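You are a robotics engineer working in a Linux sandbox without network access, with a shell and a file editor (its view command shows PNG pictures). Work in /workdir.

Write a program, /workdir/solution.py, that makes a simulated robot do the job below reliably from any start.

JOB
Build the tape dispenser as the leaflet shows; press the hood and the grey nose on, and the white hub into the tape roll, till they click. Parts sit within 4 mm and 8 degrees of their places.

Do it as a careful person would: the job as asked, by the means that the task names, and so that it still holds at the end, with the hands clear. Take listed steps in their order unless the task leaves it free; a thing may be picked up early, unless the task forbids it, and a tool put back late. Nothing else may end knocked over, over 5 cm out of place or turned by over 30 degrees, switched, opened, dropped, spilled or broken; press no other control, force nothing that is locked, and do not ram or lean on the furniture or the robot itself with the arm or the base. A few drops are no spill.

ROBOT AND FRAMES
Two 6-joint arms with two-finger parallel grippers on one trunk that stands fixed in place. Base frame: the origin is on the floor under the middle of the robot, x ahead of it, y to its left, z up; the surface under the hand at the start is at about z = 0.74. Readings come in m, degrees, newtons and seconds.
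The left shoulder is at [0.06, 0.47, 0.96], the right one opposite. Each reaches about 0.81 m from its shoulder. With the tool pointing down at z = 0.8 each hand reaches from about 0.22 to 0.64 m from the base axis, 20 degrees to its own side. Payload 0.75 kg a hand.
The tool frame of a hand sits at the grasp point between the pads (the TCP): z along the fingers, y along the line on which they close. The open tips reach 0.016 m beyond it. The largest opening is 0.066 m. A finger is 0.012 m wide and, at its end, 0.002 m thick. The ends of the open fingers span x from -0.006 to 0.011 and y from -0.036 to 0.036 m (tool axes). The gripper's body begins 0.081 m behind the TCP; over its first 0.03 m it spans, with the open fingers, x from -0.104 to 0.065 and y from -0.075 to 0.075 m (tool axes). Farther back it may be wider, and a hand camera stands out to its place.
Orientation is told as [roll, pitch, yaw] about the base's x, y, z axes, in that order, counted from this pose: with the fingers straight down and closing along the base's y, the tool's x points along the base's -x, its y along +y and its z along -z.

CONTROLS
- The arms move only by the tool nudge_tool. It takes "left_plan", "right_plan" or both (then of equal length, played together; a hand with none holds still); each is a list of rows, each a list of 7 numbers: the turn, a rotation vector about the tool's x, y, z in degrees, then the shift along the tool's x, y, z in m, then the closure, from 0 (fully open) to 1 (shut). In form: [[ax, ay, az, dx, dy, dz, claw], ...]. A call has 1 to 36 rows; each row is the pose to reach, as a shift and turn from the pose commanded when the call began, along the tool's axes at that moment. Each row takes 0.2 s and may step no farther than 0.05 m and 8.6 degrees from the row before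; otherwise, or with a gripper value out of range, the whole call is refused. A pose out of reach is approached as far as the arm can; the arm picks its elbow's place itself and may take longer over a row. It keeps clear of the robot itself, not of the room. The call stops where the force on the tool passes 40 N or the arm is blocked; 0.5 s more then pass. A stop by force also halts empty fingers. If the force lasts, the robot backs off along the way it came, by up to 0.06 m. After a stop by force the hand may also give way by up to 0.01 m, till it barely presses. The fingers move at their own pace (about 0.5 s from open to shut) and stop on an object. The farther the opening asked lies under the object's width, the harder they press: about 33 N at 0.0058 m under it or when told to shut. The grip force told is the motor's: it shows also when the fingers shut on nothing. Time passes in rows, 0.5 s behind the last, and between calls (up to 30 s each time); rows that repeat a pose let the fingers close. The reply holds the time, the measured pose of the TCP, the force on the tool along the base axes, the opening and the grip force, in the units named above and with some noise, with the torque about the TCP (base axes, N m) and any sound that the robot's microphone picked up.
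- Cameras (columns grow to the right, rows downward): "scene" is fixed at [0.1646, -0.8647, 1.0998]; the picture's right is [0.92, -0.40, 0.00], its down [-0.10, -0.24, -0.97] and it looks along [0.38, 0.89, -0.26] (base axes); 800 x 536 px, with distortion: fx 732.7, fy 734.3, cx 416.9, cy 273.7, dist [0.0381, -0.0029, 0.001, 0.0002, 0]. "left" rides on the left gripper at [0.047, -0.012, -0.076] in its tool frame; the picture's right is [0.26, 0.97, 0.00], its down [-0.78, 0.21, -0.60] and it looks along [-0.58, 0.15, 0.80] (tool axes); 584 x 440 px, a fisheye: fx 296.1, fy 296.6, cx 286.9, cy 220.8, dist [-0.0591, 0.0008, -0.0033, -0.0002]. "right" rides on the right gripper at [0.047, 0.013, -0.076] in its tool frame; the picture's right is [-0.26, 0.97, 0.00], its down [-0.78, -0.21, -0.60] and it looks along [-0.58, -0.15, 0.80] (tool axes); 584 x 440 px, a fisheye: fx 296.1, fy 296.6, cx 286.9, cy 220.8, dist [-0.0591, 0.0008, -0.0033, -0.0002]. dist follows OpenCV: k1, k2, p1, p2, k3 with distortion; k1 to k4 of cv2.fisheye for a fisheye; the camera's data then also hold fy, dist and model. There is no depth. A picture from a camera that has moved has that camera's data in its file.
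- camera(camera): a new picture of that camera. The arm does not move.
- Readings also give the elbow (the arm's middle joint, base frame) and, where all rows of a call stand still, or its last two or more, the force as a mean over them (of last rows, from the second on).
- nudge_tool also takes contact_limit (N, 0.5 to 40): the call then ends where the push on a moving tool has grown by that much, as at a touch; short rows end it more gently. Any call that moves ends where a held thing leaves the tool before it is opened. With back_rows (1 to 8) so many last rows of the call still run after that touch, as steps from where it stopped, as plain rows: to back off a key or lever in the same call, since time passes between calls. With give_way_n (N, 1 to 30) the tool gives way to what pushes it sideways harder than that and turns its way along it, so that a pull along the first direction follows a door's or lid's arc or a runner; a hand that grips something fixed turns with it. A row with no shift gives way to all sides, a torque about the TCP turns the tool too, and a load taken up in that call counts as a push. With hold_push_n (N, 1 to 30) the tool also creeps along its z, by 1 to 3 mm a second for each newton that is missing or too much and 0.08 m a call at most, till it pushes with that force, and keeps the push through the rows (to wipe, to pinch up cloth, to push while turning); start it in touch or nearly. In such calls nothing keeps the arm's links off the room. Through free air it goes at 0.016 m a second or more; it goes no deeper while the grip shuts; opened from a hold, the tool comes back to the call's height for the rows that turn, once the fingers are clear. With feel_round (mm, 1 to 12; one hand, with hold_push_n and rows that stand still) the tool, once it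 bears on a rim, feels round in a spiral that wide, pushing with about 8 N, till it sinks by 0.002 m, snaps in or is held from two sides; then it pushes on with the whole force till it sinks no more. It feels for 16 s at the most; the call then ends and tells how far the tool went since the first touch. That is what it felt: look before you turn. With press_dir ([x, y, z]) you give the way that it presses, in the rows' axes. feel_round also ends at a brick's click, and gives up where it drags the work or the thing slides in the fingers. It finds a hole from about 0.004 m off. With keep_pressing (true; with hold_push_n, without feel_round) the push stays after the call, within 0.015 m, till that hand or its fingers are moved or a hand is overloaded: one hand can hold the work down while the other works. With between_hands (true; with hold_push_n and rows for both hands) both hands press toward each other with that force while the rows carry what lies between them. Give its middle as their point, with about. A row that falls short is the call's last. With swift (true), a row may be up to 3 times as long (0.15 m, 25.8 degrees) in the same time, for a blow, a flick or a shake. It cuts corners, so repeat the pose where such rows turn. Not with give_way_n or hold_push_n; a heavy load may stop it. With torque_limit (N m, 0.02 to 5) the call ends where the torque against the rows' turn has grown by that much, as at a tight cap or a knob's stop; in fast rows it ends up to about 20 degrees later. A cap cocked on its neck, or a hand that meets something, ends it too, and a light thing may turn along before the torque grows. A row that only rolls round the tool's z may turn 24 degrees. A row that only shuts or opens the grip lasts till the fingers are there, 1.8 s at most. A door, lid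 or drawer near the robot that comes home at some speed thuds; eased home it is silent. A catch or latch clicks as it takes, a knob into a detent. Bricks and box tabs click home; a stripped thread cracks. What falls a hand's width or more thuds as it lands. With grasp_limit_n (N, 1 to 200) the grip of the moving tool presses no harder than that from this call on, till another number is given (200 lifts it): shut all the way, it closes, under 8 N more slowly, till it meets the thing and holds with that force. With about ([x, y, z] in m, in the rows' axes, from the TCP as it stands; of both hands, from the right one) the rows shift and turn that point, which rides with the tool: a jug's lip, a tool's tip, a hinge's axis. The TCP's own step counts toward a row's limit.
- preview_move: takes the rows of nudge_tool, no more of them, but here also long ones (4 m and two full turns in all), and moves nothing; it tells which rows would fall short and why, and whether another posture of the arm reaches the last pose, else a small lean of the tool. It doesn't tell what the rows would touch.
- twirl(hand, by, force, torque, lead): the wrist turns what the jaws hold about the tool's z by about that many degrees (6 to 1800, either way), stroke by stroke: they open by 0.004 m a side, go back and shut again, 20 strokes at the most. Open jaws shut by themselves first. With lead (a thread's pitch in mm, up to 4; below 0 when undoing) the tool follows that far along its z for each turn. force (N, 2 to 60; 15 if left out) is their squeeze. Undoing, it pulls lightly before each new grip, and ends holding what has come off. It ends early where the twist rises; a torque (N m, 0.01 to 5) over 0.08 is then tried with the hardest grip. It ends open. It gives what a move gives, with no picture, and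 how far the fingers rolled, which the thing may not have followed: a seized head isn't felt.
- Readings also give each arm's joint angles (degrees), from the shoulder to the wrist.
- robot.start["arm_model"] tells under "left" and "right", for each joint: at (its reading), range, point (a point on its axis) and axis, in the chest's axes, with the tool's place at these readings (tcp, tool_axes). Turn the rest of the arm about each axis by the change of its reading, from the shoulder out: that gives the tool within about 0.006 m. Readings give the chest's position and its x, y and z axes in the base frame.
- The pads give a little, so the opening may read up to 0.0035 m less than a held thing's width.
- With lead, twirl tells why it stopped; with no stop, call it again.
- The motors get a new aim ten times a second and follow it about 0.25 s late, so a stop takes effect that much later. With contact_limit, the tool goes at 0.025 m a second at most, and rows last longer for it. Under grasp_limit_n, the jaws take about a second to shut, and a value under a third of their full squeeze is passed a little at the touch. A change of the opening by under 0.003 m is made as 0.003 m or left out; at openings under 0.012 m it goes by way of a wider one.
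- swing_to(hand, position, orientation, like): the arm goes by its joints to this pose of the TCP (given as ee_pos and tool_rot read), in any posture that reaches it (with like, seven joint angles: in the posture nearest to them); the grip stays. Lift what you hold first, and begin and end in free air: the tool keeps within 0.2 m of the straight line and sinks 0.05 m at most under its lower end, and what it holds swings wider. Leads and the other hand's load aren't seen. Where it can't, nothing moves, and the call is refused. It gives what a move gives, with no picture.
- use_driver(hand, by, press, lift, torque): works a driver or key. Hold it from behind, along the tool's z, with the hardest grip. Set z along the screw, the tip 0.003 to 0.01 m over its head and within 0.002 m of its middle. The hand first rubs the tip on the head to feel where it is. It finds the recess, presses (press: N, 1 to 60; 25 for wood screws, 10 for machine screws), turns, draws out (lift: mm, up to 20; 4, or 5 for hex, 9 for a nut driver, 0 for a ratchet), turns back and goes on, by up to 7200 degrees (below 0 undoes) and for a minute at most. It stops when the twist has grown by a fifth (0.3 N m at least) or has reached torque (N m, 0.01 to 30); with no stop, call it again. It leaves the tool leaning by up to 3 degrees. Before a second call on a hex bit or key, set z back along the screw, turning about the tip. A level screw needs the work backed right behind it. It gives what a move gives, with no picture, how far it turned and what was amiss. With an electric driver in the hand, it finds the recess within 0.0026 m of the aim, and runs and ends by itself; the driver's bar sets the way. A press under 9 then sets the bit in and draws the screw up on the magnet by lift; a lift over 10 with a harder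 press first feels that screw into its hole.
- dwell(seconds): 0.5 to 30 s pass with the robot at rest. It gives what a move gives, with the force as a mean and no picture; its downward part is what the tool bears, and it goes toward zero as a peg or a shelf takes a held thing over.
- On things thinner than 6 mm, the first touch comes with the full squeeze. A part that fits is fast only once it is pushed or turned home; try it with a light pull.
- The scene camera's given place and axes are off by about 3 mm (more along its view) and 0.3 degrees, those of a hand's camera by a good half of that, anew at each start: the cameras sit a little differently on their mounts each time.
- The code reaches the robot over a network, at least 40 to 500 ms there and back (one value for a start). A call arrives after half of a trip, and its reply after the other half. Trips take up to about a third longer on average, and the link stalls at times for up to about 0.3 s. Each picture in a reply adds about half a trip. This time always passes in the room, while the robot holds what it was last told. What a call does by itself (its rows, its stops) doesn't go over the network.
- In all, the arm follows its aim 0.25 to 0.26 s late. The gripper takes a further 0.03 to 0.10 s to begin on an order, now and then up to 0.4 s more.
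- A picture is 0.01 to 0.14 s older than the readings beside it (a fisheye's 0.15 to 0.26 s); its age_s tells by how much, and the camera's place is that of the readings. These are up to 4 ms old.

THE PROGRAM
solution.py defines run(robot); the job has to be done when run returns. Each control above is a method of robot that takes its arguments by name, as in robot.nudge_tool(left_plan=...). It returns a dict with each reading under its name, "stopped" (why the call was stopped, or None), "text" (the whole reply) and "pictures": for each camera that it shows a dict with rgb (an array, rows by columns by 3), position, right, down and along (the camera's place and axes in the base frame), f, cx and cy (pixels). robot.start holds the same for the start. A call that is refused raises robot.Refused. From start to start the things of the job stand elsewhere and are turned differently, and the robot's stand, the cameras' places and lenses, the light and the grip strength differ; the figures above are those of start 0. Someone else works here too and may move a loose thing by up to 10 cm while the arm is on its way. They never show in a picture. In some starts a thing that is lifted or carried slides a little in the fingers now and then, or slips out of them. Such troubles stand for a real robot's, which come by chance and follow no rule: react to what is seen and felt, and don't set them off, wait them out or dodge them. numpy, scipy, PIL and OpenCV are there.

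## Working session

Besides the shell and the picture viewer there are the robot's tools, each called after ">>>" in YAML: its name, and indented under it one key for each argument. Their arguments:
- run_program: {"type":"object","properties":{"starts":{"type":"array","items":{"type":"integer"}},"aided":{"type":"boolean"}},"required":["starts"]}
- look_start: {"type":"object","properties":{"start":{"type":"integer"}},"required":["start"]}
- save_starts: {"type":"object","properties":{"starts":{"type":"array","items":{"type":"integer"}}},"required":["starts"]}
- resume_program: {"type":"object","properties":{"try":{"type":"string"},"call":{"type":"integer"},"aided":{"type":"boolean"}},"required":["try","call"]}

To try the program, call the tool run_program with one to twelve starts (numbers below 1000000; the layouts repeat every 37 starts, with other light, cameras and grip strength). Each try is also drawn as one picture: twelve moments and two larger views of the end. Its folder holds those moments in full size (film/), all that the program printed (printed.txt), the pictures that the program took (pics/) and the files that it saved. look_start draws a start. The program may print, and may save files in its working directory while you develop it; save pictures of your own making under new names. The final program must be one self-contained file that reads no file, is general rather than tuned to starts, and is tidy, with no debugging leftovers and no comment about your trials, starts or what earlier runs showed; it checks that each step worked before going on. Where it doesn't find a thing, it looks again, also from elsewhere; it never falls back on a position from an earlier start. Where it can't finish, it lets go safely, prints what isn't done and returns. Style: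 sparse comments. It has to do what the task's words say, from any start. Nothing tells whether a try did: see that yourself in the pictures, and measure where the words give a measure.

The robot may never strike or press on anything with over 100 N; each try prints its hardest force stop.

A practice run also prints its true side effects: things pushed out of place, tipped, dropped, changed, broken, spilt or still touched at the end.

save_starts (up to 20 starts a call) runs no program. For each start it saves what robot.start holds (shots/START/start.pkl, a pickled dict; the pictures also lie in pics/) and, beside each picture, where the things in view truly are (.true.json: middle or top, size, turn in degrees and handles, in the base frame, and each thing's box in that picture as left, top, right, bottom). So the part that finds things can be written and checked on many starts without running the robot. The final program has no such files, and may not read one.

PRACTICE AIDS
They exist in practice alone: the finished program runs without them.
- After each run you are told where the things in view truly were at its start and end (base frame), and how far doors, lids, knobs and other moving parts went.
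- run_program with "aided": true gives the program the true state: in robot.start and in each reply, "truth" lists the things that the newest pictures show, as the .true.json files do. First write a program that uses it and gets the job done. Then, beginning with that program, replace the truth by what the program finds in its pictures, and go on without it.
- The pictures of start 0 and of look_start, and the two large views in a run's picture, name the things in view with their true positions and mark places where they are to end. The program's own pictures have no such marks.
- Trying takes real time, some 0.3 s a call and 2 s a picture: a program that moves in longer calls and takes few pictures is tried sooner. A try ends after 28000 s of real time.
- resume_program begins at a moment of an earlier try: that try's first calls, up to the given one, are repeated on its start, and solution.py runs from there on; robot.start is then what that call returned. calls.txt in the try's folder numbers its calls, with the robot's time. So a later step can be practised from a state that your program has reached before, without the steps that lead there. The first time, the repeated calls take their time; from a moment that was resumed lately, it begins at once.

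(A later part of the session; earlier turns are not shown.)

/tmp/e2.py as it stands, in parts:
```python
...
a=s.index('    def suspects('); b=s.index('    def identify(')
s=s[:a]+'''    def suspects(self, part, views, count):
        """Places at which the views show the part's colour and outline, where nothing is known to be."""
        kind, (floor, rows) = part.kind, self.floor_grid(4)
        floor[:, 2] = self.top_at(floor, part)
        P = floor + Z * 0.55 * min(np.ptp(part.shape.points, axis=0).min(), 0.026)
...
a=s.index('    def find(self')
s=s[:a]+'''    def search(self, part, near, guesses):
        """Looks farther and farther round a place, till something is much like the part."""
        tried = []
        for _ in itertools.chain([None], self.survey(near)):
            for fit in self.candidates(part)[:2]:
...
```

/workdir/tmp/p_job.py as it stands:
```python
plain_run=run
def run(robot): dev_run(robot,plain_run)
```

```bash
cd /workdir && cat src/i_find.py src/f_parts.py
```

```text
# ---------------------------------------------------------------- looking for things

CONVINCING = 0.85
CLEAR_LEAD = 0.15


class Failure(Exception):
    """The job can't go on."""


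class Finder:
    def __init__(self, bench, planner):
        self.robot, self.bench, self.planner, self.views = bench.robot, bench, planner, []

    def get_bearings(self):
        """Finds the board and the leaflet, and how each arm and its camera truly stand."""
        robot, bench = self.robot, self.bench
        scene = View(robot.start["pictures"]["scene"])
        origin = bench.find_board(scene)
        arms = [Arm(robot, side, HERE if origin is None else origin) for side in PARKED]
        hidden = origin is None
        if hidden:
            for arm in arms:
                arm.swing(arm.chain.solve(PARKED[arm.side]))
            scene = View(robot.camera(camera="scene")["pictures"]["scene"])
            origin = bench.find_board(scene)
        if origin is None:
            raise Failure("the work board is not in sight")
        bench.arms, bench.scene, self.views = arms, scene, [scene]
        bench.furniture = [(PLATFORM, inv(origin)), (NEIGHBOURS, HERE)]
        for arm in arms:
            arm.to_work = inv(origin)
        for arm in arms:
            view = arm.picture() if hidden else arm.place_view(View(robot.start["pictures"][arm.side]))
            bench.align_camera(arm, [view])
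            view.pose = arm.tool @ arm.mount
            self.views += [view] * bench.locate(arm, view)
        scene.others = bench.clutter()
        bench.find_leaflet(self.views)
        for arm in arms:
            arm.swing(arm.chain.solve(PARKED[arm.side]))

    def look_from(self, arm, tool):
        self.planner.make_room(arm)
        self.planner.travel(arm, tool, gap=FULL_GAP)
        view = self.bench.look(arm)
        return [view] * view.located

    def look_round(self, place, distance, across=None, turn=0.0):
        """Pictures of a place from two sides."""
        arm = min(self.bench.arms, key=lambda a: np.linalg.norm(a.shoulder - place))
        self.planner.make_room(arm)
        outward, views = unit((place - arm.shoulder) * (1, 1, 0)), []
        across = about_z(turn) @ (np.cross(Z, outward) if across is None else across)
        for sign in SIGNS:
            tool = self.planner.viewpoint(arm, place, distance, sign * 0.7 * across + 0.2 * outward - Z)
            views += [] if tool is None else self.look_from(arm, tool)
        return views

    def survey(self, near=None):
        """Takes picture after picture, each from where most of the table is yet unseen. Yields how much that was."""
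        bench, last = self.bench, None
        P = bench.floor_grid(20)[0]
        wanted = 0.25 + 0.75 * (BOARD.distance(P, 0.1) < 0.07)
        if near is not None:
            wanted += 10 * np.exp(-((P - near)[:, :2] ** 2).sum(1) / 0.1 ** 2)
        wanted *= np.all([shape.distance(apply(inv(T), P)) > 0 for shape, T in bench.furniture], axis=0) / wanted.sum()
        views = list(self.views)
        for _ in range(14):
            for view in views:
                wanted *= 0.3 ** bench.sight(view, P)
            options = [(*self.planner.lookout(arm, P, wanted), arm) for arm in bench.arms]
            tool, gain, last = max(options, key=lambda option: option[1] * (1.5 if option[2] is last else 1))
            if tool is None:
                return
            views = self.look_from(last, tool)
            self.views += views
            trace('survey', last.side, round(gain, 3), round(wanted.sum(), 3), len(views))  # DEV
            yield gain

    def candidates(self, part):
        fits = [self.bench.identify(part, place, self.views) for place in self.bench.suspects(part, self.views, 3)]
        trace(part.name, 'candidates', [(round(f.score, 2), round(f.quality, 2), (apply(f.pose, part.kind.middle) * 1e3).round()) for f in fits if f])  # DEV
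        return sorted((f for f in fits if f and f.score > 0.65 * CONVINCING), key=lambda f: -f.score)

    def take_stock(self, parts):
        bench = self.bench
        for gain in self.survey():
            if gain < 0.035:
                break
        for arm in bench.arms:
            bench.align_camera(arm, [view for view in self.views if view.arm is arm])
        if not bench.leaflet_gap(np.zeros(3)):
            bench.find_leaflet(self.views)
        for part in parts:
            part.pose = next((fit.pose for fit in self.candidates(part)), None)

    def inspect(self, part, guesses=(), turn=0.0):
        """Looks at the place of a part from near by. Tells whether it is there."""
        bench, place = self.bench, part.middle
        lengthwise = part.pose[:3, 2] if part is bench.nose and abs(part.pose[2, 2]) < 0.7 else None
        views, likely = [], [part.pose, *guesses]
        for more in (0, 90 * DEG):
            views += self.look_round(place, 0.125 + part.kind.radius, lengthwise, turn + more)
            if views and bench.leaflet_gap(place) < part.kind.radius:
                bench.find_leaflet(views)
            fit = bench.identify(part, place, views, likely)
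            trace(' inspect', part.name, len(views), fit and (round(fit.score, 2), round(fit.lead, 2), round(fit.quality, 2), fit.count, fmt(difference(fit.pose, part.pose, place))))  # DEV
            if len(views) > 1 and (not fit or fit.score < 0.65 * CONVINCING or fit.lead > CLEAR_LEAD):
                break
            likely += [fit.pose] if fit else []
        expected = fit and any(np.linalg.norm(apply(fit.pose, part.kind.middle) - apply(T, part.kind.middle)) < 3 * MM for T in (part.pose, *guesses))
        part.sure = fit is not None and (fit.score > CONVINCING or fit.quality > (0.42 if expected else 0.55))
        part.pose = fit.pose if part.sure else None
        self.views += views
        return part.sure

    def search(self, part, near, guesses):
        """Looks farther and farther round a place, till something is much like the part."""
        tried = []
        for _ in itertools.chain([None], self.survey(near)):
            for fit in self.candidates(part)[:2]:
                if fit.score > CONVINCING:
                    part.pose = fit.pose
                    return
                if all(np.linalg.norm(place - fit.pose[:3, 3]) > 8 * MM for place in tried):
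                    part.pose = fit.pose
                    tried.append(fit.pose[:3, 3])
                    if self.inspect(part, guesses):
                        return

    def find(self, part, guesses=()):
        """Looks for a part where it was last, then elsewhere, till it is sure."""
        for attempt in range(5):
            self.views, near = [], None if part.pose is None else part.middle
            if near is None or not self.inspect(part, guesses, attempt * 60 * DEG):
                self.views.append(self.bench.look_on())
                self.search(part, near, guesses)
            if part.sure:
                return
        raise Failure(f"the {part.name} is not to be found")


# ---------------------------------------------------------------- parts and grasps

TIP = np.array([4.2, 0, 16.2]) * MM
FINGER_POINTS = [np.vstack([(P := f.solids[0].surface(3))[P[:, 2] > -8 * MM], f.solids[0].surface(7), f.solids[1].surface(12)]) for f in FINGERS]
BODY_POINTS = np.vstack([s.surface(16) for s in HAND.solids])
QUARTER_X, QUARTER_Y, HALF_X, HALF_Y, HALF_Z = (rot(axis * a * DEG) for axis, a in ((X, 90), (Y, 90), (X, 180), (Y, 180), (Z, 180)))
UPRIGHT = np.eye(3)
LOOKALIKES = [UPRIGHT, QUARTER_X, QUARTER_Y, QUARTER_Y.T, rot(Z * 90 * DEG), HALF_X, HALF_Y]


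def finger_points(gap):
    return np.vstack([P + Y * sign * gap / 2 for P, sign in zip(FINGER_POINTS, SIGNS)])


def spins(axis, step):
    return [rot(axis * a * DEG) for a in range(0, 360, step)]


class Grasp:
    """The tool's pose in a part's frame. The finger tips reach so many mm past the spot."""

    def __init__(self, spot, closing, approach, width, past, cost=0.0):
        R = np.array([np.cross(closing, approach), closing, approach]).T
        self.tool = pose((np.array(spot) + approach * past) * MM - R @ TIP, R)
        self.width = self.least = width * MM
        self.cost, self.turn = cost, None

    def moved_to(self, tool, more=0.0):
        other = copy.copy(self)
        other.tool, other.cost = tool, self.cost + more
        return other

    def askew(self, axis, angle, shape):
        """The same grasp with the hand turned about an axis through the part, so that the pads meet it at an angle."""
        other = self.moved_to(pose(R=rot(axis * angle)) @ self.tool, 2 + (angle / (12 * DEG)) ** 2)
        other.width, other.least, other.turn = np.ptp(shape.points @ other.tool[:3, 1]), self.width, axis * angle
        return other

    def opening(self, room=14):
        return min(self.width + room * MM, FULL_GAP)


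def across(closing, width, spots, pasts=((6, 0),), cost=0.0, step=10):
    """Grasps on two parallel faces, from all round."""
    first = np.roll(closing, 1)
    return [Grasp(spot, sign * closing, R @ first, width, past, cost + more)
            for spot in spots for past, more in pasts for R in spins(closing, step) for sign in SIGNS]


def by_corners(size, inset, cost):
    """Shallow grasps on a block, with the finger tips only so far inside its nearest edges."""
    return [Grasp(-np.clip(2.5 * approach, -1, 1) * (np.array(size) / 2 - inset), sign * closing, approach, closing @ size, 0, cost)
            for closing in (X, Y, Z) for approach in (R @ rot(closing * 5 * DEG) @ np.roll(closing, 1) for R in spins(closing, 10)) for sign in SIGNS]


def round_rod(axis, width, spot, past, leans, step):
    """Grasps on a rod, leaning by so many degrees from its axis."""
    first = np.roll(axis, 1)
    return [Grasp(spot, R @ first, -rot(R @ first * lean * DEG) @ axis, width, past, cost) for R in spins(axis, step) for lean, cost in leans]


def by_slopes(side, lean, sign):
    """A grasp on the two sloping edges of a side plate that lies flat."""
    grasp = Grasp((side * (1.2 - 5 * abs(np.sin(lean))), 0, 0), sign * Y, side * rot(Y * side * lean) @ X, 52, 0, 3)
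    P = apply(grasp.tool, FINGERS[0].solids[0].surface(1))
    grasp.tool[2, 3] += 25 * MM - P[np.abs(P[:, 0]) < 3 * MM, 2].min()
    grasp.least = 46 * MM
    return grasp


class Kind:
    """A shape with its grasps, the turns that leave it the same, and the ways in which it can lie.
    Its plainness is how well it should fit a picture; its twist, by how many degrees a picture may have it turn in the fingers."""

    def __init__(self, shape, paint, grasps, same, rests, stands=0, axis=None, load=0.0, plainness=0.45, twist=12):
        self.shape, self.paint, self.same, self.rests, self.stands, self.axis = shape, paint, same, rests, rests[:stands], axis
        self.load, self.plainness, self.twist = load, plainness, twist
        self.grasps = [g for g in grasps if shape.distance(apply(g.tool, finger_points(g.width + 4 * MM)), 2 * MM).min() > 0.5 * MM]
        self.middle = (shape.points.min(0) + shape.points.max(0)) / 2
        self.radius = np.linalg.norm(shape.points - self.middle, axis=1).max()
        self.thickness, self.hull = np.ptp(shape.points, axis=0).min(), ConvexHull(shape.points).equations

    def inset(self, P):
        """How far points lie within its hull."""
        return -(P @ self.hull[:, :3].T + self.hull[:, 3]).max(-1)

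    def sketches(self, poses):
        """Some of its outer edges, at each of the poses."""
        edges = self.shape.edges
        edges = edges[(self.inset(edges[:, :3]) < 1.5 * MM) & ((edges[:, 6:9] * edges[:, 9:12]).sum(1) < 0.9)]
        edges = edges[np.linspace(0, len(edges) - 1, 40).astype(int)]
        return [np.c_[apply(T, edges[:, :3]), (edges[:, 3:12].reshape(-1, 3) @ T[:3, :3].T).reshape(-1, 9)].astype(np.float32) for T in poses]

    def tumbles(self):
        """Poses with its middle at the origin, turned in all ways that differ."""
        turns = random_turns(4000)
        return [pose(-R @ self.middle, R) for R in turns[np.einsum("nij,sji->ns", turns, self.same).argmax(1) == 0]]

    def lying(self, R, x, y, floor):
        """Its pose with its middle over a place, turned by R and resting on a level floor."""
        place = np.array([x, y, 0]) - R @ self.middle
        place[2] = floor - (self.shape.points @ R[2]).min()
        return pose(place, R)

    def turn_between(self, A, B):
        return min(np.linalg.norm(rotvec(A[:3, :3] @ R @ B[:3, :3].T)) for R in self.same)

    def spun_like(self, T, other):
        """A round part's pose, turned about its axis to be nearest to another."""
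        if self.axis is None:
            return T
        a, b = np.roll(self.axis, 1), np.roll(self.axis, 2)
        R = T[:3, :3].T @ other[:3, :3]
        return T @ pose(R=rot(self.axis * np.arctan2(b @ R @ a - a @ R @ b, a @ R @ a + b @ R @ b)))


def kinds():
    either = ((6, 0), (2.5, 0.7))
    axle = [grasp for end in (Z, -Z) for grasp in round_rod(end, 5.8, 21 * end, 3.2, [(0, 0), (12, 0.3), (-12, 0.3), (24, 1), (-24, 1)], 20)]
    rim = [Grasp(R @ (33, 0, 1.3), sign * Z, -R @ X, 16.6, 6) for R in spins(Z, 10) for sign in SIGNS]
    barrel = [grasp for a in range(40, 141, 10) for depth, more in ((4, 0), (2.3, 0.8))
              for grasp in round_rod(X, 14, (0, 0, 0), (depth - 3.5 * abs(np.cos(a * DEG))) / np.sin(a * DEG), [(a, abs(a - 90) / 60 + more)], 10)]
    slopes = [by_slopes(side, lean * DEG, sign) for side in SIGNS for lean in range(-40, 51, 10) for sign in SIGNS]
    return dict(
        base=Kind(BASE, BLUE, [], [UPRIGHT], []),
        weight=Kind(WEIGHT, IRON, across(X, 40, [(0, 0, 9), (0, 0, -9)]) + across(Y, 24, [(0, 0, 9), (0, 0, -9)], cost=0.3)
                    + across(Z, 36, [(0, 0, 0)], cost=0.3) + by_corners((40, 24, 36), 9, 1.5),
                    [UPRIGHT, HALF_X, HALF_Y, HALF_Z], [(UPRIGHT, 180), (QUARTER_X, 180), (QUARTER_Y, 180)], 2, load=2.6),
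        hood=Kind(HOOD, BLUE, across(X, 48, [(0, 0, 14)]) + across(X, 48, [(0, -12, 14), (0, 12, 14)], cost=0.8),
                  [UPRIGHT], [(UPRIGHT, 360)], 1),
        nose=Kind(NOSE, GREY, across(X, 24.8, [(0, 0, 2)], either) + across(Y, 16.9, [(0, 0, 2)], either, cost=0.3) + across(Z, 25, [(0, 0, 0)], either, cost=1),
                  [UPRIGHT, HALF_Z], [(QUARTER_X, 360), (UPRIGHT, 180), (QUARTER_Y, 360), (HALF_X, 180)], 2, plainness=0.35, twist=3),
        roller=Kind(ROLLER, YELLOW, barrel, [R @ flip for R in spins(X, 10) for flip in (UPRIGHT, HALF_Z)], [(UPRIGHT, 180)], axis=X),
        plate=Kind(PLATE, BLUE, across(X, 6, [(0, 0, 14)]) + across(X, 6, [(0, y, 12) for y in (-14, 14)], cost=0.4)
                   + across(X, 6, [(0, y, 0) for y in (-26, 26)], cost=1.2) + slopes, [UPRIGHT, HALF_Z], [(QUARTER_Y, 360)]),
        hub=Kind(HUB, WHITE, axle, spins(Z, 20), [(rot(X * a * DEG), 360) for a in (31, 155)], axis=Z),
        roll=Kind(ROLL, TAPE, [], [R @ flip for R in spins(Z, 20) for flip in (UPRIGHT, HALF_X)], [(UPRIGHT, 1)], axis=Z),
        wheel=Kind(WHEEL, WHITE, axle + rim, spins(Z, 10), [(rot(X * a * DEG), 360) for a in (24, 90, 156)], axis=Z, load=0.8))


class Part:
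    """Its pose in the work frame is None while unknown. Its grip is its pose in the tool that holds it."""

    def __init__(self, name, kind, place=None):
        self.name, self.kind, self.shape, self.pose = name, kind, kind.shape, place
        self.grip = self.grasp = self.seat = None
        self.sure, self.clicked, self.pushes, self.failed = place is not None, False, 0, []

    @property
    def middle(self):
        return apply(self.pose, self.kind.middle)


class Seat:
    """A part's place on its host. The part comes from above, over the last mm of depth with so many mm of play.
    It may be left to drop the very last mm. After so many tries it may have turned in the fingers."""

    def __init__(self, host, place, depth, play, clicks=False, drop=0, tries=3):
        self.host, self.place, self.clicks, self.tries = host, place, clicks, tries
        self.depth, self.play, self.drop = depth * MM, play * MM, drop * MM

    def goals(self, part):
        return [self.host.pose @ self.place @ pose(R=R) for R in part.kind.same]

    def home(self, part, place):
        """The pose in this seat that is most like another."""
        return part.kind.spun_like(min(self.goals(part), key=lambda T: -np.trace(T[:3, :3].T @ place[:3, :3])), place)

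    def miss(self, part, place):
        home = self.home(part, place)
        return difference(place, home, apply(home, part.kind.middle))

    def holds(self, part, place):
        """Whether the part lies in here at that pose, though it may have yet to click."""
        miss, room = self.miss(part, place), 0.6 * self.depth if self.clicks and not part.clicked else 3 * MM
        return np.hypot(*miss[:2]) < 3 * MM and abs(miss[2]) < room and np.linalg.norm(miss[3:]) < 6 * DEG
```

```bash
cd /workdir && cat src/c_vision.py
```

```text
# ---------------------------------------------------------------- pictures

ON_A_LEVEL = np.array([1, 1, 0.03, 0.03, 0.03, 1])
PLAY = spread(0.7 * ON_A_LEVEL[:3], 0.35 * ON_A_LEVEL[3:])


class View:
    """A picture, with its lens and the pose of its camera."""

    def __init__(self, picture):
        self.focal = np.array([picture["f"], picture.get("fy", picture["f"])])
        self.middle = np.array([picture["cx"], picture["cy"]])
        self.dist = np.r_[np.array(picture.get("dist", []), float), np.zeros(5)][:5]
        self.fisheye = picture.get("model") == "fisheye"
        u, _, vt = np.linalg.svd(np.array([picture["right"], picture["down"], picture["along"]]).T)
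        self.told = pose(picture["position"], u @ vt)
        self.pose = self.told
        self.rgb = np.asarray(picture["rgb"])[..., :3].astype(np.float32)
        self.size = np.array(self.rgb.shape[1::-1])
        self.hiding, self.others, self.located, self.arm = [], [], False, None
        self.balance = WOOD_TINT

    def project(self, P):
        """Pixels of points that are given in the camera's frame."""
        k = self.dist
        if self.fisheye:
            r = np.hypot(P[..., 0], P[..., 1]) + 1e-12
            a = np.minimum(np.arctan2(r, P[..., 2]), 1.45)
            a2 = a * a
            scale = a * (1 + a2 * (k[0] + a2 * (k[1] + a2 * (k[2] + a2 * k[3])))) / r
            return P[..., :2] * scale[..., None] * self.focal + self.middle
        x, y = (np.clip(P[..., i] / np.maximum(P[..., 2], 1e-6), -1.5, 1.5) for i in (0, 1))
        r2 = x * x + y * y
        s = 1 + r2 * (k[0] + r2 * (k[1] + r2 * k[4]))
        bent = np.stack([x * s + 2 * k[2] * x * y + k[3] * (r2 + 2 * x * x),
                         y * s + k[2] * (r2 + 2 * y * y) + 2 * k[3] * x * y], -1)
        return bent * self.focal + self.middle

    def pixels(self, P):
        return self.project(apply(inv(self.pose), P))

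    def rays(self, uv):
        K = np.array([[self.focal[0], 0, self.middle[0]], [0, self.focal[1], self.middle[1]], [0, 0, 1]])
        uv = np.ascontiguousarray(uv, float).reshape(-1, 1, 2)
        xy = cv2.fisheye.undistortPoints(uv, K, self.dist[:4]) if self.fisheye else cv2.undistortPoints(uv, K, self.dist)
        return unit(np.c_[xy[:, 0], np.ones(len(xy))]) @ self.pose[:3, :3].T

    def covers(self, uv, margin=3):
        inside = np.all((uv > margin) & (uv < self.size - 1 - margin), axis=-1)
        if self.fisheye:
            inside &= np.linalg.norm(uv - self.middle, axis=-1) < 0.98 * self.focal[0] - margin
        return inside

    def sharpness(self, distance):
        return np.clip(self.focal[0] / distance / 500 - 1, 0, 1)

    def meets(self, uv, things):
        """What the pixels should show, with the hand that carries the camera."""
        return cast(self.pose[:3, 3], self.rays(uv), [*things, *((s, self.pose @ T) for s, T in self.hiding)])

    def set_balance(self, things):
        uv = np.mgrid[8:self.size[0]:16, 8:self.size[1]:16].reshape(2, -1).T.astype(float)
        uv = uv[self.covers(uv, 10)]
        tint = tints(self.sample(uv[self.meets(uv, things)[2] == WOOD]))
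        tint = tint[np.abs(tint[:, 1] - WOOD_TINT[1]) < 0.25]
        if len(tint) > 12:
            self.balance = np.median(tint, 0)

    def colour_match(self, points, paints, poses):
        """How well painted points agree with the picture, under each of many poses."""
        tint = tints(cv2.GaussianBlur(self.rgb, (0, 0), 1)) - self.balance
        seen_from = (inv(self.pose) @ poses).astype(np.float32)
        score = np.zeros(len(poses))
        for paint in np.unique(paints):
            P = points[paints == paint].astype(np.float32) @ seen_from[:, :3, :3].transpose(0, 2, 1) + seen_from[:, None, :3, 3]
            uv = self.project(P)
            like = cv2.GaussianBlur(looks_like(tint, paint).astype(np.float32) ** 2, (0, 0), 2)
            score += np.where(self.covers(uv), self.sample(uv, like), 0.25).mean(1)
        return score

    def strangeness(self, things):
        """Maps, a third in size: how far off the things should show, how unlike them the picture looks, and its tint."""
        uv = np.mgrid[1:self.size[1]:3, 1:self.size[0]:3][::-1].transpose(1, 2, 0).astype(float)
        depth, paint, inside = np.zeros(uv.shape[:2], np.float32), np.zeros(uv.shape[:2], np.uint8), self.covers(uv, 8)
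        depth[inside], _, paint[inside], _ = self.meets(uv[inside], things)
        tint = (tints(self.sample(uv, cv2.blur(self.rgb, (3, 3)))) - self.balance).astype(np.float32)
        odd = 1 - looks_like(tint, paint)
        for each in {BLUE, BROWN} & set(np.unique(paint)):
            off = (((tint - np.median(tint[paint == each], 0)) / (1, 0.35, 0.15)) ** 2).sum(-1)
            odd = np.maximum(odd, (paint == each) * off / (1 + off))
        odd = cv2.erode(odd.astype(np.float32), np.ones((2, 2)))
        for ground in (WOOD, TABLE):
            bare = paint == ground
            weight = (bare * looks_like(tint, ground) ** 2).astype(np.float32)
            for _ in range(3):
                usual = cv2.GaussianBlur(tint * weight[..., None], (0, 0), 12) / (cv2.GaussianBlur(weight, (0, 0), 12)[..., None] + 1e-9)
                off = (((tint - usual) / np.float32([0.25, 0.12, 0.1])) ** 2).sum(-1)
                weight = bare / (1 + off) ** 2
            odd[bare] = (off / (1 + off))[bare]
        return cv2.erode(depth * (paint > HIDDEN), np.ones((2, 2))), odd, tint

    def edge_field(self, paint, blur):
        """A map of the edges beside a paint: how plain they are, times the cosine and sine of twice their angle."""
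        dx, dy = (cv2.Sobel(self.rgb, -1, *order, scale=0.25) for order in ((1, 0), (0, 1)))
        xx, yy, xy = ((a * b).sum(2) for a, b in ((dx, dx), (dy, dy), (dx, dy)))
        slope, like = xx + yy + 1e-6, looks_like(tints(cv2.blur(self.rgb, (2, 2))) - self.balance, paint).astype(np.float32)
        merit = cv2.dilate(like, np.ones((5, 5))) / (slope + (self.rgb.mean(2) * 0.06 + 5) ** 2) * slope / cv2.dilate(slope, np.ones((3, 3)))
        return cv2.GaussianBlur(np.dstack([(yy - xx) * merit, -2 * xy * merit]), (0, 0), blur) * np.float32(1.25 * blur)

    def sketch_match(self, sketches, paint, places, tolerance):
        """How well each sketch of a thing's edges agrees with the picture, when set at each of many places."""
        uv, sight = self.pixels(places), (places - self.pose[:3, 3]).astype(np.float32)
        J = np.stack([(self.pixels(places + axis * MM) - uv) / MM for axis in (X, Y, Z)], 1).astype(np.float32)
        field = self.edge_field(paint, max(1, tolerance * self.focal[0] / np.percentile(np.linalg.norm(sight, axis=1), 25)))
        scores = []
        for edges in sketches:
            front1, front2 = sight @ edges[:, 6:9].T < 0, sight @ edges[:, 9:12].T < 0
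            weight = (front1 != front2) + np.float32(0.5) * (front1 & front2)
            cos, sin = np.moveaxis(self.sample(uv[:, None].astype(np.float32) + edges[:, :3] @ J, field), -1, 0)
            a, b = np.moveaxis(edges[:, 3:6] @ J, -1, 0)
            length = np.hypot(a, b) + 1e-9
            scores.append((weight * np.minimum(((a * a - b * b) * cos + 2 * a * b * sin) / length, 0.7 * length)).sum(1) / (weight * length).sum(1))
        return np.array(scores).T

    def unrest(self, place, radius, things):
        """How much the colour varies, round a place, within each face that the things should show."""
        grid = np.mgrid[-1:1:36j, -1:1:36j].reshape(2, -1).T
        uv = self.pixels(place) + grid[np.hypot(*grid.T) < 1] * radius * self.focal[0] / np.linalg.norm(place - self.pose[:3, 3])
        uv = uv[self.covers(uv)]
        _, normal, paint, _ = self.meets(uv, things)
        face = np.unique(np.c_[paint, np.rint(1.5 * normal)].astype(int), axis=0, return_inverse=True)[1].ravel()
        tint = tints(self.sample(uv)) / (0.15, 0.1, 0.06)
        usual = np.array([np.median(tint[face == k], 0) for k in range(face.max() + 1)])
        off = ((tint - usual[face]) ** 2).sum(1)
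        return (off / (1 + off))[paint > HIDDEN].sum() / len(grid)

    def sample(self, uv, image=None):
        image = self.rgb if image is None else image
        flat = uv.reshape(-1, 2).astype(np.float32)
        padded = np.zeros((len(flat) // 1024 * 1024 + 1024, 2), np.float32)
        padded[:len(flat)] = flat
        out = cv2.remap(image, padded.reshape(-1, 1024, 2), None, cv2.INTER_LINEAR, borderMode=cv2.BORDER_REPLICATE)
        return out.reshape(len(padded), -1)[:len(flat)].reshape(uv.shape[:-1] + image.shape[2:])


def cast(origin, rays, things):
    """Depth, normal, paint and index of what each ray meets first among (shape, pose) pairs."""
    depth, normal = np.full(len(rays), 9.0), np.zeros((len(rays), 3))
    paint, which = np.full(len(rays), ANY), np.full(len(rays), -1)
    for index, (shape, T) in enumerate(things):
        R = T[:3, :3]
        o, d = (origin - T[:3, 3]) @ R, rays @ R
        to = shape.centres - o
        tangent2 = (to * to).sum(1) - shape.radii ** 2
        near = d @ to.T >= np.where(tangent2 > 0, np.sqrt(np.abs(tangent2)), -9)
        for k in np.flatnonzero(near.any(0)):
            rows = np.flatnonzero(near[:, k])
            t, n = shape.solids[k].cast(o, d[rows])
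            nearer = t < depth[rows]
            rows = rows[nearer]
            depth[rows], normal[rows] = t[nearer], n[nearer] @ R.T
            paint[rows], which[rows] = shape.solids[k].paint, index
    return depth, normal, paint, which


def painted_points(things, direction, low, high, each=40):
    """Some points of each paint that the things show to rays along the direction, within a box."""
    rng = np.random.default_rng(0)
    origin = (np.array(low) + high) / 2 * MM - 5 * np.array(direction)
    rays = unit(rng.uniform(low, high, (20000, 3)) * MM - origin)
    depth, _, paint, _ = cast(origin, rays, things)
    rows = np.concatenate([np.flatnonzero(paint == p)[:each] for p in np.unique(paint[paint > HIDDEN])])
    return origin + rays[rows] * depth[rows, None], paint[rows]


def flat_poses(xs, ys, yaws, z):
    """A grid of poses, from ranges in mm and degrees."""
    turns = np.array([pose(R=rot(Z * a * DEG)) for a in np.arange(*yaws)])
    places = np.array([(x, y, z) for x in np.arange(*xs) for y in np.arange(*ys)]) * MM
    poses = np.tile(turns, (len(places), 1, 1, 1))
    poses[..., :3, 3] = places[:, None]
    return poses.reshape(-1, 4, 4)


class Contour:
    """The points of the things' edges that a view should show."""

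    def __init__(self, view, things, others=(), step=4.0):
        eye = view.pose[:3, 3]
        rows = np.vstack([np.c_[apply(T, s.edges[:, :3]), (s.edges[:, 3:12].reshape(-1, 3) @ T[:3, :3].T).reshape(-1, 9),
                                s.edges[:, 12], np.full(len(s.edges), k)] for k, (s, T) in enumerate(things)])
        sight = rows[:, :3] - eye
        front1, front2 = ((rows[:, k:k + 3] * sight).sum(1) < 0 for k in (6, 9))
        crease = (rows[:, 6:9] * rows[:, 9:12]).sum(1) < 0.9
        rows = rows[(front1 != front2) | (front1 & crease)]
        uv = view.pixels(rows[:, :3])
        run = view.pixels(rows[:, :3] + rows[:, 3:6]) - uv
        length = np.linalg.norm(run, axis=1) * view.covers(uv)
        keep = np.diff(np.floor(np.cumsum(length) / step), prepend=0) > 0
        rows, uv, along = rows[keep], uv[keep], unit(run[keep])
        across = np.c_[-along[:, 1], along[:, 0]]
        self.count = 0
        if not len(rows):
            return
        P = rows[:, :3]
        beside = uv + np.array([-2.0, -0.3, 0.3, 2.0])[:, None, None] * across
        rays, met = view.rays(beside), view.meets(beside, [*things, *others])
        depth, normal, paint, which = (m.reshape((4, len(P)) + m.shape[1:]) for m in met)
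        off = ((eye + rays.reshape(4, -1, 3) * depth[..., None] - P) * normal).sum(2)

        def same(a, b):
            return (paint[a] == paint[b]) & ((which[a] < 0) | (((normal[a] * normal[b]).sum(1) > 0.9) & (np.abs(off[a] - off[b]) < 0.8 * MM)))

        distance = np.linalg.norm(P - eye, axis=1)
        own = (which[1:3] == rows[:, 13]) & (np.abs(off[1:3]) < 0.3 * MM)
        free = own | (depth[1:3] > distance - 1.5 * MM)
        keep = own.any(0) & free.all(0) & ~same(1, 2) & (paint != HIDDEN).all(0)
        clean = same(0, 1) & same(2, 3)

        # A bevelled edge shows a little inside the sharp one.
        n1, n2, bevel = rows[:, 6:9], rows[:, 9:12], rows[:, 12:13]
        mid = unit(n1 + n2)
        grazing = unit(np.cross(rows[:, 3:6], P - eye))
        grazing *= np.sign((grazing * mid).sum(1))[:, None]
        outline = ~own.all(0) | (((n1 * (P - eye)).sum(1) < 0) != ((n2 * (P - eye)).sum(1) < 0))
        P = P + bevel * (np.where(outline[:, None], grazing, mid) - mid / (mid * n1).sum(1, keepdims=True))
        blur = np.where(outline, 0.1, 0.6) * bevel[:, 0] * view.focal[0] / distance

        self.count = int(keep.sum())
        self.points, self.along, self.across = P[keep], along[keep], across[keep]
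        self.uv = view.pixels(self.points)
        self.paints = np.c_[np.where(clean, paint[1], paint[0]), np.where(clean, paint[2], paint[3])][keep]
        self.noise = np.hypot(np.where(clean, 0.4, 1.0), blur)[keep]
        self.owner = rows[keep, 13].astype(int)
        self.outline = outline[keep]
        self.view = view

    def jacobian(self, pivot):
        """Pixels across the edge for each part of a step of the things."""
        g = np.stack([((self.view.pixels(self.points + 1e-5 * a) - self.uv) * self.across).sum(1) / 1e-5 for a in (X, Y, Z)], 1)
        return np.c_[g, np.cross(self.points - pivot, g)]

    def find(self, reach):
        """Looks across each edge: offsets and merits of the likely matches."""
        s = np.arange(-reach - 3, reach + 4.0)
        lines = self.uv[:, None] + s[:, None] * self.across[:, None]
        colour = sum(self.view.sample(lines + t * self.along[:, None]) for t in (-1.2, 0, 1.2)) / 3
        slope = np.linalg.norm(colour[:, 2:] - colour[:, :-2], axis=2)
        a, b, c = slope[:, 1:-3], slope[:, 2:-2], slope[:, 3:-1]
        offset = s[3:-3] + np.clip(0.5 * (a - c) / np.minimum(a - 2 * b + c, -1e-6), -0.5, 0.5)
        contrast = b / (colour[:, 3:-3].mean(2) * 0.06 + 5)
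        merit = np.where((b >= a) & (b > c) & self.view.covers(lines[:, 3:-3]), contrast ** 2 / (1 + contrast ** 2), 0)
        tint = tints(colour) - self.view.balance
        merit *= looks_like(tint[:, :-6], self.paints[:, :1]) * looks_like(tint[:, 6:], self.paints[:, 1:])
        return offset, merit


def tints(rgb):
    """Log brightness, blue against red, green against both."""
    r, g, b = np.moveaxis(np.log(rgb + 8), -1, 0)
    return np.stack([(r + g + b) / 3, b - r, g - (r + b) / 2], -1)


def looks_like(tint, paint):
    beyond = np.maximum(np.maximum(TINTS[paint, 0] - tint, tint - TINTS[paint, 1]), 0) / TINT_DOUBT
    return 1 / (1 + (beyond ** 2).sum(-1))


def match(offset, merit, J, noise, cov, prior_step, rng):
    """The step that lays the edges on their matches, its covariance, and each edge's support."""
    reach = offset.shape[1] // 2
    blur = max(1.0, reach / 6)
    starts = [np.zeros(len(cov))]
    if reach > 4:
        table = cv2.GaussianBlur(merit.astype(np.float32), (2 * int(3 * blur) + 1, 1), blur) * blur * 2.5
        table = np.pad(np.log1p(np.minimum(table, 1) * 3), ((0, 0), (1, 1)))
        some = rng.permutation(len(J))[:250]
        root = np.linalg.cholesky(cov)
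        draws = rng.normal(size=(1500, len(cov))) * rng.uniform(0.3, 1.3, (1500, 1))
        steps = prior_step + draws @ root.T
        columns = np.clip(np.rint(steps @ J[some].T).astype(int) + reach + 1, 0, 2 * reach + 2)
        starts += list(steps[np.argsort(-table[some, columns].sum(1))[:5]])
    best = np.argsort(-merit, axis=1)[:, :5]
    offset, merit = np.take_along_axis(offset, best, 1), np.take_along_axis(merit, best, 1)
    known = np.linalg.inv(cov)
    results = []
    for step in starts:
        for width in np.r_[np.geomspace(1.5 * blur, 0.4, 9), 0.3, 0.3]:
            variance = noise ** 2 + width ** 2
            residual = offset - (J @ step)[:, None]
            like = merit * np.exp(-0.5 * residual ** 2 / variance[:, None])
            share = like / (like.sum(1, keepdims=True) + 0.15)
            info = (J * (0.25 * share.sum(1) / variance)[:, None]).T @ J + known
            step = step + np.linalg.solve(info, J.T @ (0.25 * (share * residual).sum(1) / variance) + known @ (prior_step - step))
        score = 0.25 * np.log1p(like.sum(1) / 0.15).sum() - 0.5 * (step - prior_step) @ known @ (step - prior_step)
        results.append((score, step, np.linalg.inv(info), like.max(1)))
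    return max(results, key=lambda r: r[0])[1:]


class Fit:
    """Fits things, as one rigid group, to views. The prior is a covariance of a step about the pivot.
    So many of the first things as are loose may also slide together against the rest."""

    def __init__(self, views, things, others, cov, pivot, step=4.0, rounds=3, loose=0):
        self.move, self.slide, self.cov, self.quality, self.count = HERE, HERE, cov, 0.0, 0
        rng = np.random.default_rng(0)
        prior = block_diag(cov, PLAY) if loose else cov
        for turn in range(rounds):
            moved = [(shape, self.move @ (self.slide if k < loose else HERE) @ T) for k, (shape, T) in enumerate(things)]
            contours = [c for c in (Contour(v, moved, others, step) for v in views) if c.count]
            if sum(c.count for c in contours) < 8:
                self.quality, self.count = 0.0, 0
                return
            centre = apply(self.move, pivot)
            J, home = np.vstack([c.jacobian(centre) for c in contours]), difference(HERE, self.move, centre)
            if loose:
                J = np.c_[J, np.vstack([c.jacobian(self.move[:3, 3]) * (c.owner < loose)[:, None] for c in contours])]
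                home = np.r_[home, difference(HERE, self.slide, np.zeros(3))]
            doubt = np.sqrt(np.percentile(((J @ prior) * J).sum(1), 80))
            reach = int(np.clip(2.5 * doubt / 2.5 ** turn + 3, 4, 30)) if turn < rounds - 1 else 4
            offset, merit = (np.vstack(part) for part in zip(*(c.find(reach) for c in contours)))
            change, left, support = match(offset, merit, J, np.concatenate([c.noise for c in contours]), prior, home, rng)
            self.move, self.cov = motion(change[:6], centre) @ self.move, left[:6, :6]
            if loose:
                self.slide = motion(change[6:], np.zeros(3)) @ self.slide
            self.count, self.quality = len(J), float(support.mean())
```

```bash
cd /workdir && cat src/*.py | grep -v '# DEV$' > tmp/final.py && python3 - <<'E'
import ast,re,collections
s=open('tmp/final.py').read()
t=ast.parse(s)
words=collections.Counter(re.findall(r'[A-Za-z_]\w*',s))
defs=set()
for n in ast.walk(t):
    if isinstance(n,(ast.FunctionDef,ast.ClassDef)): defs.add(n.name)
    if isinstance(n,ast.Name) and isinstance(n.ctx,ast.Store): defs.add(n.id)
    if isinstance(n,ast.Attribute) and isinstance(n.ctx,ast.Store): defs.add(n.attr)
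    if isinstance(n,ast.arg): defs.add(n.arg)
    if isinstance(n,ast.alias): defs.add(n.asname or n.name)
print('once:',sorted(d for d in defs if words[d]<2))
loads={n.attr for n in ast.walk(t) if isinstance(n,ast.Attribute) and isinstance(n.ctx,ast.Load)}
print('attr never read:',sorted({n.attr for n in ast.walk(t) if isinstance(n,ast.Attribute) and isinstance(n.ctx,ast.Store)}-loads))
for f in ast.walk(t):
    if isinstance(f,ast.FunctionDef):
        st={n.id for n in ast.walk(f) if isinstance(n,ast.Name) and isinstance(n.ctx,ast.Store)}|{a.arg for a in ast.walk(f) if isinstance(a,ast.arg)}
        ld={n.id for n in ast.walk(f) if isinstance(n,ast.Name) and isinstance(n.ctx,ast.Load)}
        u=st-ld-{'_','self'}
        if u: print(f.name,u)
L=[len(l) for l in s.split('\n')]
print(len(L),[sum(x>k for x in L) for k in (120,130,140,150,160)])
E
```

```text
once: []
attr never read: ['fit', 'outline']
2284 [114, 60, 29, 6, 2]
```

```bash
cd /workdir && grep -n "\.outline\|\.fit\b" src/*.py tmp/rec.py tmp/p_job.py | grep -v "# DEV" | cut -c1-160; echo; awk 'length>130 && !/# DEV$/{print FILENAME":"FNR": "length}' src/*.py | sed 's/src\///' | tr '\n' ' '; which black yapf autopep8; cat tmp/ed.py
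```

```text
src/c_vision.py:235:        self.outline = outline[keep]
src/g_bench.py:149:        view.others, view.fit = others, fit

a_geom.py:116: 142 b_models.py:63: 131 b_models.py:67: 136 b_models.py:74: 132 b_models.py:77: 137 c_vision.py:96: 137 c_vision.py:107: 141 c_vision.py:122: 148 c_vision.py:212: 142 e_arm.py:8: 152 e_arm.py:9: 153 e_arm.py:56: 143 e_arm.py:145: 135 e_arm.py:157: 142 e_arm.py:161: 139 e_arm.py:165: 135 e_arm.py:245: 148 e_arm.py:248: 137 e_arm.py:266: 140 f_parts.py:4: 145 f_parts.py:6: 132 f_parts.py:52: 132 f_parts.py:53: 150 f_parts.py:59: 142 f_parts.py:73: 131 f_parts.py:78: 132 f_parts.py:92: 142 f_parts.py:119: 141 f_parts.py:122: 147 f_parts.py:131: 161 f_parts.py:132: 134 f_parts.py:133: 134 g_bench.py:76: 142 g_bench.py:95: 141 g_bench.py:116: 152 g_bench.py:178: 145 g_bench.py:183: 136 g_bench.py:186: 136 g_bench.py:201: 134 g_bench.py:274: 133 g_bench.py:312: 132 g_bench.py:319: 142 h_plan.py:33: 131 h_plan.py:154: 143 h_plan.py:182: 143 h_plan.py:189: 137 h_plan.py:212: 142 h_plan.py:214: 139 h_plan.py:215: 134 h_plan.py:222: 136 h_plan.py:223: 134 h_plan.py:224: 151 h_plan.py:238: 133 h_plan.py:241: 148 h_plan.py:267: 140 h_plan.py:270: 145 h_plan.py:271: 192 h_plan.py:306: 136 i_find.py:112: 150 j_job.py:96: 131 def sub(f,a,b,n=1):
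    f='/workdir/src/'+f if '/' not in f else f
    s=open(f).read(); assert s.count(a)>=1,(f,a); assert n==0 or s.count(a)==n,(f,a,s.count(a)); open(f,'w').write(s.replace(a,b))which: no black in (/usr/local/sbin:/usr/local/bin:/usr/sbin:/usr/bin:/sbin:/bin)
which: no yapf in (/usr/local/sbin:/usr/local/bin:/usr/sbin:/usr/bin:/sbin:/bin)
which: no autopep8 in (/usr/local/sbin:/usr/local/bin:/usr/sbin:/usr/bin:/sbin:/bin)
```

```bash
cd /workdir/tmp && cat > wrap.py <<'E'
import ast,glob,io,tokenize,sys
LIM=130
def breaks(src):
    """per line: list of (col, depth, indent, kind)"""
    out={}; stack=[]; prev=None
    for t in tokenize.generate_tokens(io.StringIO(src).readline):
        if t.type in (tokenize.NL,tokenize.NEWLINE,tokenize.INDENT,tokenize.DEDENT,tokenize.COMMENT): prev=None; continue
        if stack and prev is not None and prev.end[0]==t.start[0] and t.start[1]>prev.end[1]:
            kind=None
            if t.string=='for': kind=0
            elif t.string=='if' and stack[-1][2]: kind=0.3
            elif prev.string==',' and not stack[-1][3]: kind=0.5
            elif t.string in('+','&','|','and','or'): kind=0.9
            if kind is not None: out.setdefault(t.start[0],[]).append((t.start[1],len(stack),stack[-1][0],kind))
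        if t.string=='for' and stack: stack[-1][2]=True; stack[-1][3]=True
        if t.string=='in' and stack: stack[-1][3]=False
        if t.type==tokenize.OP and t.string in '([{': stack.append([t.end[1],t.end[0],False,False])
        elif t.type==tokenize.OP and t.string in ')]}': stack.pop()
        prev=t
    return out
for f in sorted(glob.glob('/workdir/src/*.py')):
    src=open(f).read(); tree=ast.dump(ast.parse(src)); B=breaks(src); lines=src.split('\n')
    for i,l in enumerate(lines):
        if len(l)<=LIM or l.endswith('# DEV'): continue
        c=[(d+k+0.012*abs(col-(len(l)-col+ind)),col,ind) for col,d,ind,k in B.get(i+1,[]) if col-1<=LIM and ind+len(l)-col<=LIM and ind<70 and col-ind>12]
        if not c: print('MANUAL',f[13:],i+1,l); continue
        _,col,ind=min(c); lines[i]=l[:col].rstrip()+'\n'+' '*ind+l[col:]
        print(lines[i])
    new='\n'.join(lines); assert ast.dump(ast.parse(new))==tree
    if len(sys.argv)>1: open(f,'w').write(new)
E
python3 wrap.py
```

```text
            lines = (np.r_[c, self.lo], np.r_[s, 0], -Z), (np.r_[c, self.hi], np.r_[s, 0],
                                                           Z), (np.r_[c, self.lo], Z * (self.hi - self.lo), m)
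PLATFORM = Shape(box((-300, 180), (-620, 620), (600, 845)),
                 *[box((-30, 130), (y - 70, y + 70), (845, 1000)) for y in (-470, 470)])
    tip = [(x, sign * y, z) for z, xs, ys in ((16.2, (-0.8, 9.2), (0, 1.3)), (-34, (-18.8, 18.8), (4.9, 24.7)))
           for x in xs for y in ys]
HAND = Shape(box((-20, 20), (-62, 62), (-81, -62)), box((-20, 20), (-76, 76), (-107, -81)),
             box((-34, 34), (-76, 76), (-108, -100)),
             Hull([(x, y, z) for x, z in ((-36, -106), (-104, -93), (-119, -114), (-76, -138), (-36, -127))
                   for y in (-24, 24)], HIDDEN))
                usual = cv2.GaussianBlur(tint * weight[..., None], (0, 0),
                                         12) / (cv2.GaussianBlur(weight, (0, 0), 12)[..., None] + 1e-9)
        merit = cv2.dilate(like, np.ones((5, 5))) / (slope + (self.rgb.mean(2) * 0.06
                                                              + 5) ** 2) * slope / cv2.dilate(slope, np.ones((3, 3)))
            scores.append((weight * np.minimum(((a * a - b * b) * cos + 2 * a * b * sin) / length,
                                               0.7 * length)).sum(1) / (weight * length).sum(1))
            return (paint[a] == paint[b]) & ((which[a] < 0)
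                                             | (((normal[a] * normal[b]).sum(1) > 0.9) & (np.abs(off[a] - off[b]) < 0.8 * MM)))
LAG = np.array([[(-0.17, 0, 0, 0), (-1.25, -3.76, -0.79, -0.33), (-0.13, 3.85, -3.85, 1.08),
                 (-0.2, 0, 0, -2.6), (-0.22, 0, 0, -1.1), (-0.28, 0, 0, 0)],
                [(0.17, 0, 0, 0), (0.19, -2.09, 1.45, -1.39), (0.69, 1.33, -1.33, -0.74),
                 (0.2, 0, 0, -2.6), (0.36, 0, 0, -1.1), (0.28, 0, 0, 0)]]) * DEG
MANUAL e_arm.py 56         self.doubt = self.doubt * np.outer(fade, fade) + np.diag(np.r_[np.zeros(6), (1 - keep ** 2) * WOBBLE ** 2, np.full(3, 0.15 * MM) ** 2])
            steps = list(itertools.takewhile(lambda T: np.trace(T[:3, :3]) > -0.7,
                                             (back @ self.chain.tool(aim) for aim in rows[:36])))
MANUAL e_arm.py 157         """Of shoulder and elbow the one that lowers the hand, if they pull so against each other that their friction would read as a blow."""
        seeming = np.linalg.norm(np.linalg.lstsq(self.chain.jacobian(b)[:3].T, FRICTION[way, JOINTS],
                                                 rcond=None)[0]) * (1 + 0.15 * lifted)
MANUAL e_arm.py 165         """Where need be, shoulder and elbow take turns: first the one that lifts, then the other. The idle one goes a little along."""
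MANUAL e_arm.py 245         """Presses straight down, harder and harder, till something clicks or slips. Each joint takes its share, so that nothing is pushed aside."""
MANUAL e_arm.py 248         while not self.clicked and self.force[2] < limit and force < 2.5 * limit and np.linalg.norm((self.tool - start)[:3, 3]) < 9 * MM:
        reply = self.order(self.robot.swing_to, hand=self.side, position=T[:3, 3].tolist(),
                           orientation=angles.tolist(), like=like.tolist())
FINGER_POINTS = [np.vstack([(P := f.solids[0].surface(3))[P[:, 2] > -8 * MM], f.solids[0].surface(7), f.solids[1].surface(12)])
                 for f in FINGERS]
QUARTER_X, QUARTER_Y, HALF_X, HALF_Y, HALF_Z = (rot(axis * a * DEG)
                                                for axis, a in ((X, 90), (Y, 90), (X, 180), (Y, 180), (Z, 180)))
    return [Grasp(-np.clip(2.5 * approach, -1, 1) * (np.array(size) / 2 - inset),
                  sign * closing, approach, closing @ size, 0, cost)
            for closing in (X, Y, Z) for approach in (R @ rot(closing * 5 * DEG) @ np.roll(closing, 1)
                                                      for R in spins(closing, 10)) for sign in SIGNS]
    return [Grasp(spot, R @ first, -rot(R @ first * lean * DEG) @ axis, width, past, cost)
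            for R in spins(axis, step) for lean, cost in leans]
MANUAL f_parts.py 73     Its plainness is how well it should fit a picture; its twist, by how many degrees a picture may have it turn in the fingers."""
        self.grasps = [g for g in grasps
                       if shape.distance(apply(g.tool, finger_points(g.width + 4 * MM)), 2 * MM).min() > 0.5 * MM]
        return [np.c_[apply(T, edges[:, :3]), (edges[:, 3:12].reshape(-1, 3) @ T[:3, :3].T).reshape(-1, 9)].astype(np.float32)
                for T in poses]
    axle = [grasp for end in (Z, -Z)
            for grasp in round_rod(end, 5.8, 21 * end, 3.2, [(0, 0), (12, 0.3), (-12, 0.3), (24, 1), (-24, 1)], 20)]
              for grasp in round_rod(X, 14, (0, 0, 0), (depth - 3.5 * abs(np.cos(a * DEG))) / np.sin(a * DEG),
                                     [(a, abs(a - 90) / 60 + more)], 10)]
        nose=Kind(NOSE, GREY, across(X, 24.8, [(0, 0, 2)], either)
                  + across(Y, 16.9, [(0, 0, 2)], either, cost=0.3) + across(Z, 25, [(0, 0, 0)], either, cost=1),
                  [UPRIGHT, HALF_Z], [(QUARTER_X, 360), (UPRIGHT, 180), (QUARTER_Y, 360), (HALF_X, 180)],
                  2, plainness=0.35, twist=3),
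        roller=Kind(ROLLER, YELLOW, barrel, [R @ flip for R in spins(X, 10) for flip in (UPRIGHT, HALF_Z)],
                    [(UPRIGHT, 180)], axis=X),
        self.weights, self.hood, self.nose = [Part("weight", k["weight"])
                                              for _ in range(2)], Part("hood", k["hood"]), Part("nose", k["nose"])
                found += [(HAND, arm.tool),
                          *fingers(arm.gap, arm.tool)] + ([(arm.held.shape, arm.tool @ arm.held.grip)] if arm.held else [])
            fit = Fit(views, [(LEAFLET, poses[k])], self.things(),
                      spread(12 * ON_A_LEVEL[:3], 5 * ON_A_LEVEL[3:]), apply(poses[k], -0.1 * Y), rounds=4)
        fit = Fit(views, [(part.shape, place)], self.things(part) + self.furniture,
                  cov, apply(place, part.kind.middle), step=2.5, rounds=rounds)
MANUAL g_bench.py 183         """Measures how the held part sits in the fingers: within so many mm and degrees as before, or slid. Gives the fit's quality."""
        fit, slid = (Fit([view], [(part.shape, place)], self.things() + view.others,
                         axes @ cov @ axes.T, apply(tool, TIP), 2.5, rounds)
        may_lean = len(leans_at(middle, kind.radius)) > 1 or nearest(apply(fit.pose, part.shape.edges[:, :3]),
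                                                                     props, 2 * MM) < 2 * MM
        sketches = kind.sketches(kind.lying(about_z(a * DEG) @ R, 0, 0, 0)
                                 for R, period in kind.rests for a in range(0, period, 20))
        fits = ranked(guesses, spread((5, 5, 2), (5, 5, 10)),
                      1)[:8] + ranked(self.tumbled(part, place, views), spread(3, 8), 2)[:3]
        fit.score, fit.lead = best.score, best.score - max([0, *(f.score for f in others
                                                                 if kind.turn_between(f.pose, best.pose) > 25 * DEG)])
        for lift, fold in ((0, 0), (2, 0), (4, 0), (6.5, 0), (9, 0), (12, 0),
                           (16, 0), (14, 0.6), (24, 0.3), (30, 0.7), (45, 0.7)):
MANUAL h_plan.py 154         shown = lens.sample(uv / 4, cv2.erode(free, np.ones((7, 7)))) * lens.covers(uv, 20) * lens.sharpness(np.linalg.norm(seen_from, axis=2))
        self.set_grasps(part.kind.grasps
                        + ([part.grasp.moved_to(inv(part.grip))] if holder else self.makeshift_grasps() if makeshift else []))
            first += [4 * sum(arm is a and np.abs(grasp.tool - g.tool).max() < 0.3 for a, g in part.failed)
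                      for arm, grasp in self.holds]
MANUAL h_plan.py 212         """A camera that looks straight down tells best how a part, above all a small one, stands over its seat. A short way is the safest."""
        ways = [np.abs(arm.solve(goals[:, None] @ self.tools) - arm.solve(self.part.pose @ self.tools)).sum(-1)
                for arm in self.bench.arms]
        return np.hstack([1.5 * slant + 5 * slant ** 2 * (self.part.kind.radius < 0.025) + 0.15 * np.nan_to_num(way)
                          for way in ways])
MANUAL h_plan.py 222         tips = tools[..., 2, 3] + tools[..., 2, :3] @ TIP - np.abs(tools[..., 2, 1]) * np.array([g.opening(8) for g in self.grasps]) / 2
        under = np.where(tips < np.array([apply(T, self.part.shape.points)[:, 2].min() for T in places])[:, None] - 8 * MM,
                         np.inf, 0)
        return np.hstack([np.maximum(arm.strain(tools, self.ease), arm.strain(raised, self.ease)) + (under if rise else 0)
                          for arm in self.bench.arms])
                rooms[1] = min(rooms[1], arm_room(arm, q, self.things, BODY_POINTS) if rooms[0] > least
                               and np.isfinite(q[1]) else 0)
MANUAL h_plan.py 241             self.checked[key] = np.inf if rooms[1] < body else 2 * (1 - (rooms[0] - least) / (8 * MM - least)) ** 3 + (2 - 2 * rooms[1] / SAFE) ** 2
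        places = {"board": self.bench.set_down_places(self.part, kind.stands),
                  "air": self.hand_over_places() if kind.radius > 0.04 else []}
        tips, along = (np.tile(v, (len(self.bench.arms), 1))
                       for v in (self.tools[:, :3, :3] @ TIP + self.tools[:, :3, 3], self.tools[:, :3, 2]))
MANUAL h_plan.py 271         pair = None if "air" not in costs else np.where((side[:, None] != side) & (along @ along.T < 0.3) & (np.linalg.norm(tips[:, None] - tips, axis=2) > 0.025), 1 + along @ along.T, np.inf)
                options = [(np.full(len(C), h), level[h] + C[:, h, None] + C + pair[h] + 4)
                           for h in promising if np.isfinite(level[h])]
        expected = fit and any(np.linalg.norm(apply(fit.pose, part.kind.middle) - apply(T, part.kind.middle)) < 3 * MM
                               for T in (part.pose, *guesses))
            fit = Fit([view], [(part.shape, part.pose)], self.bench.things()
                      + view.others[:-1], spread(3, 2), part.middle, 2.5, 4)
```

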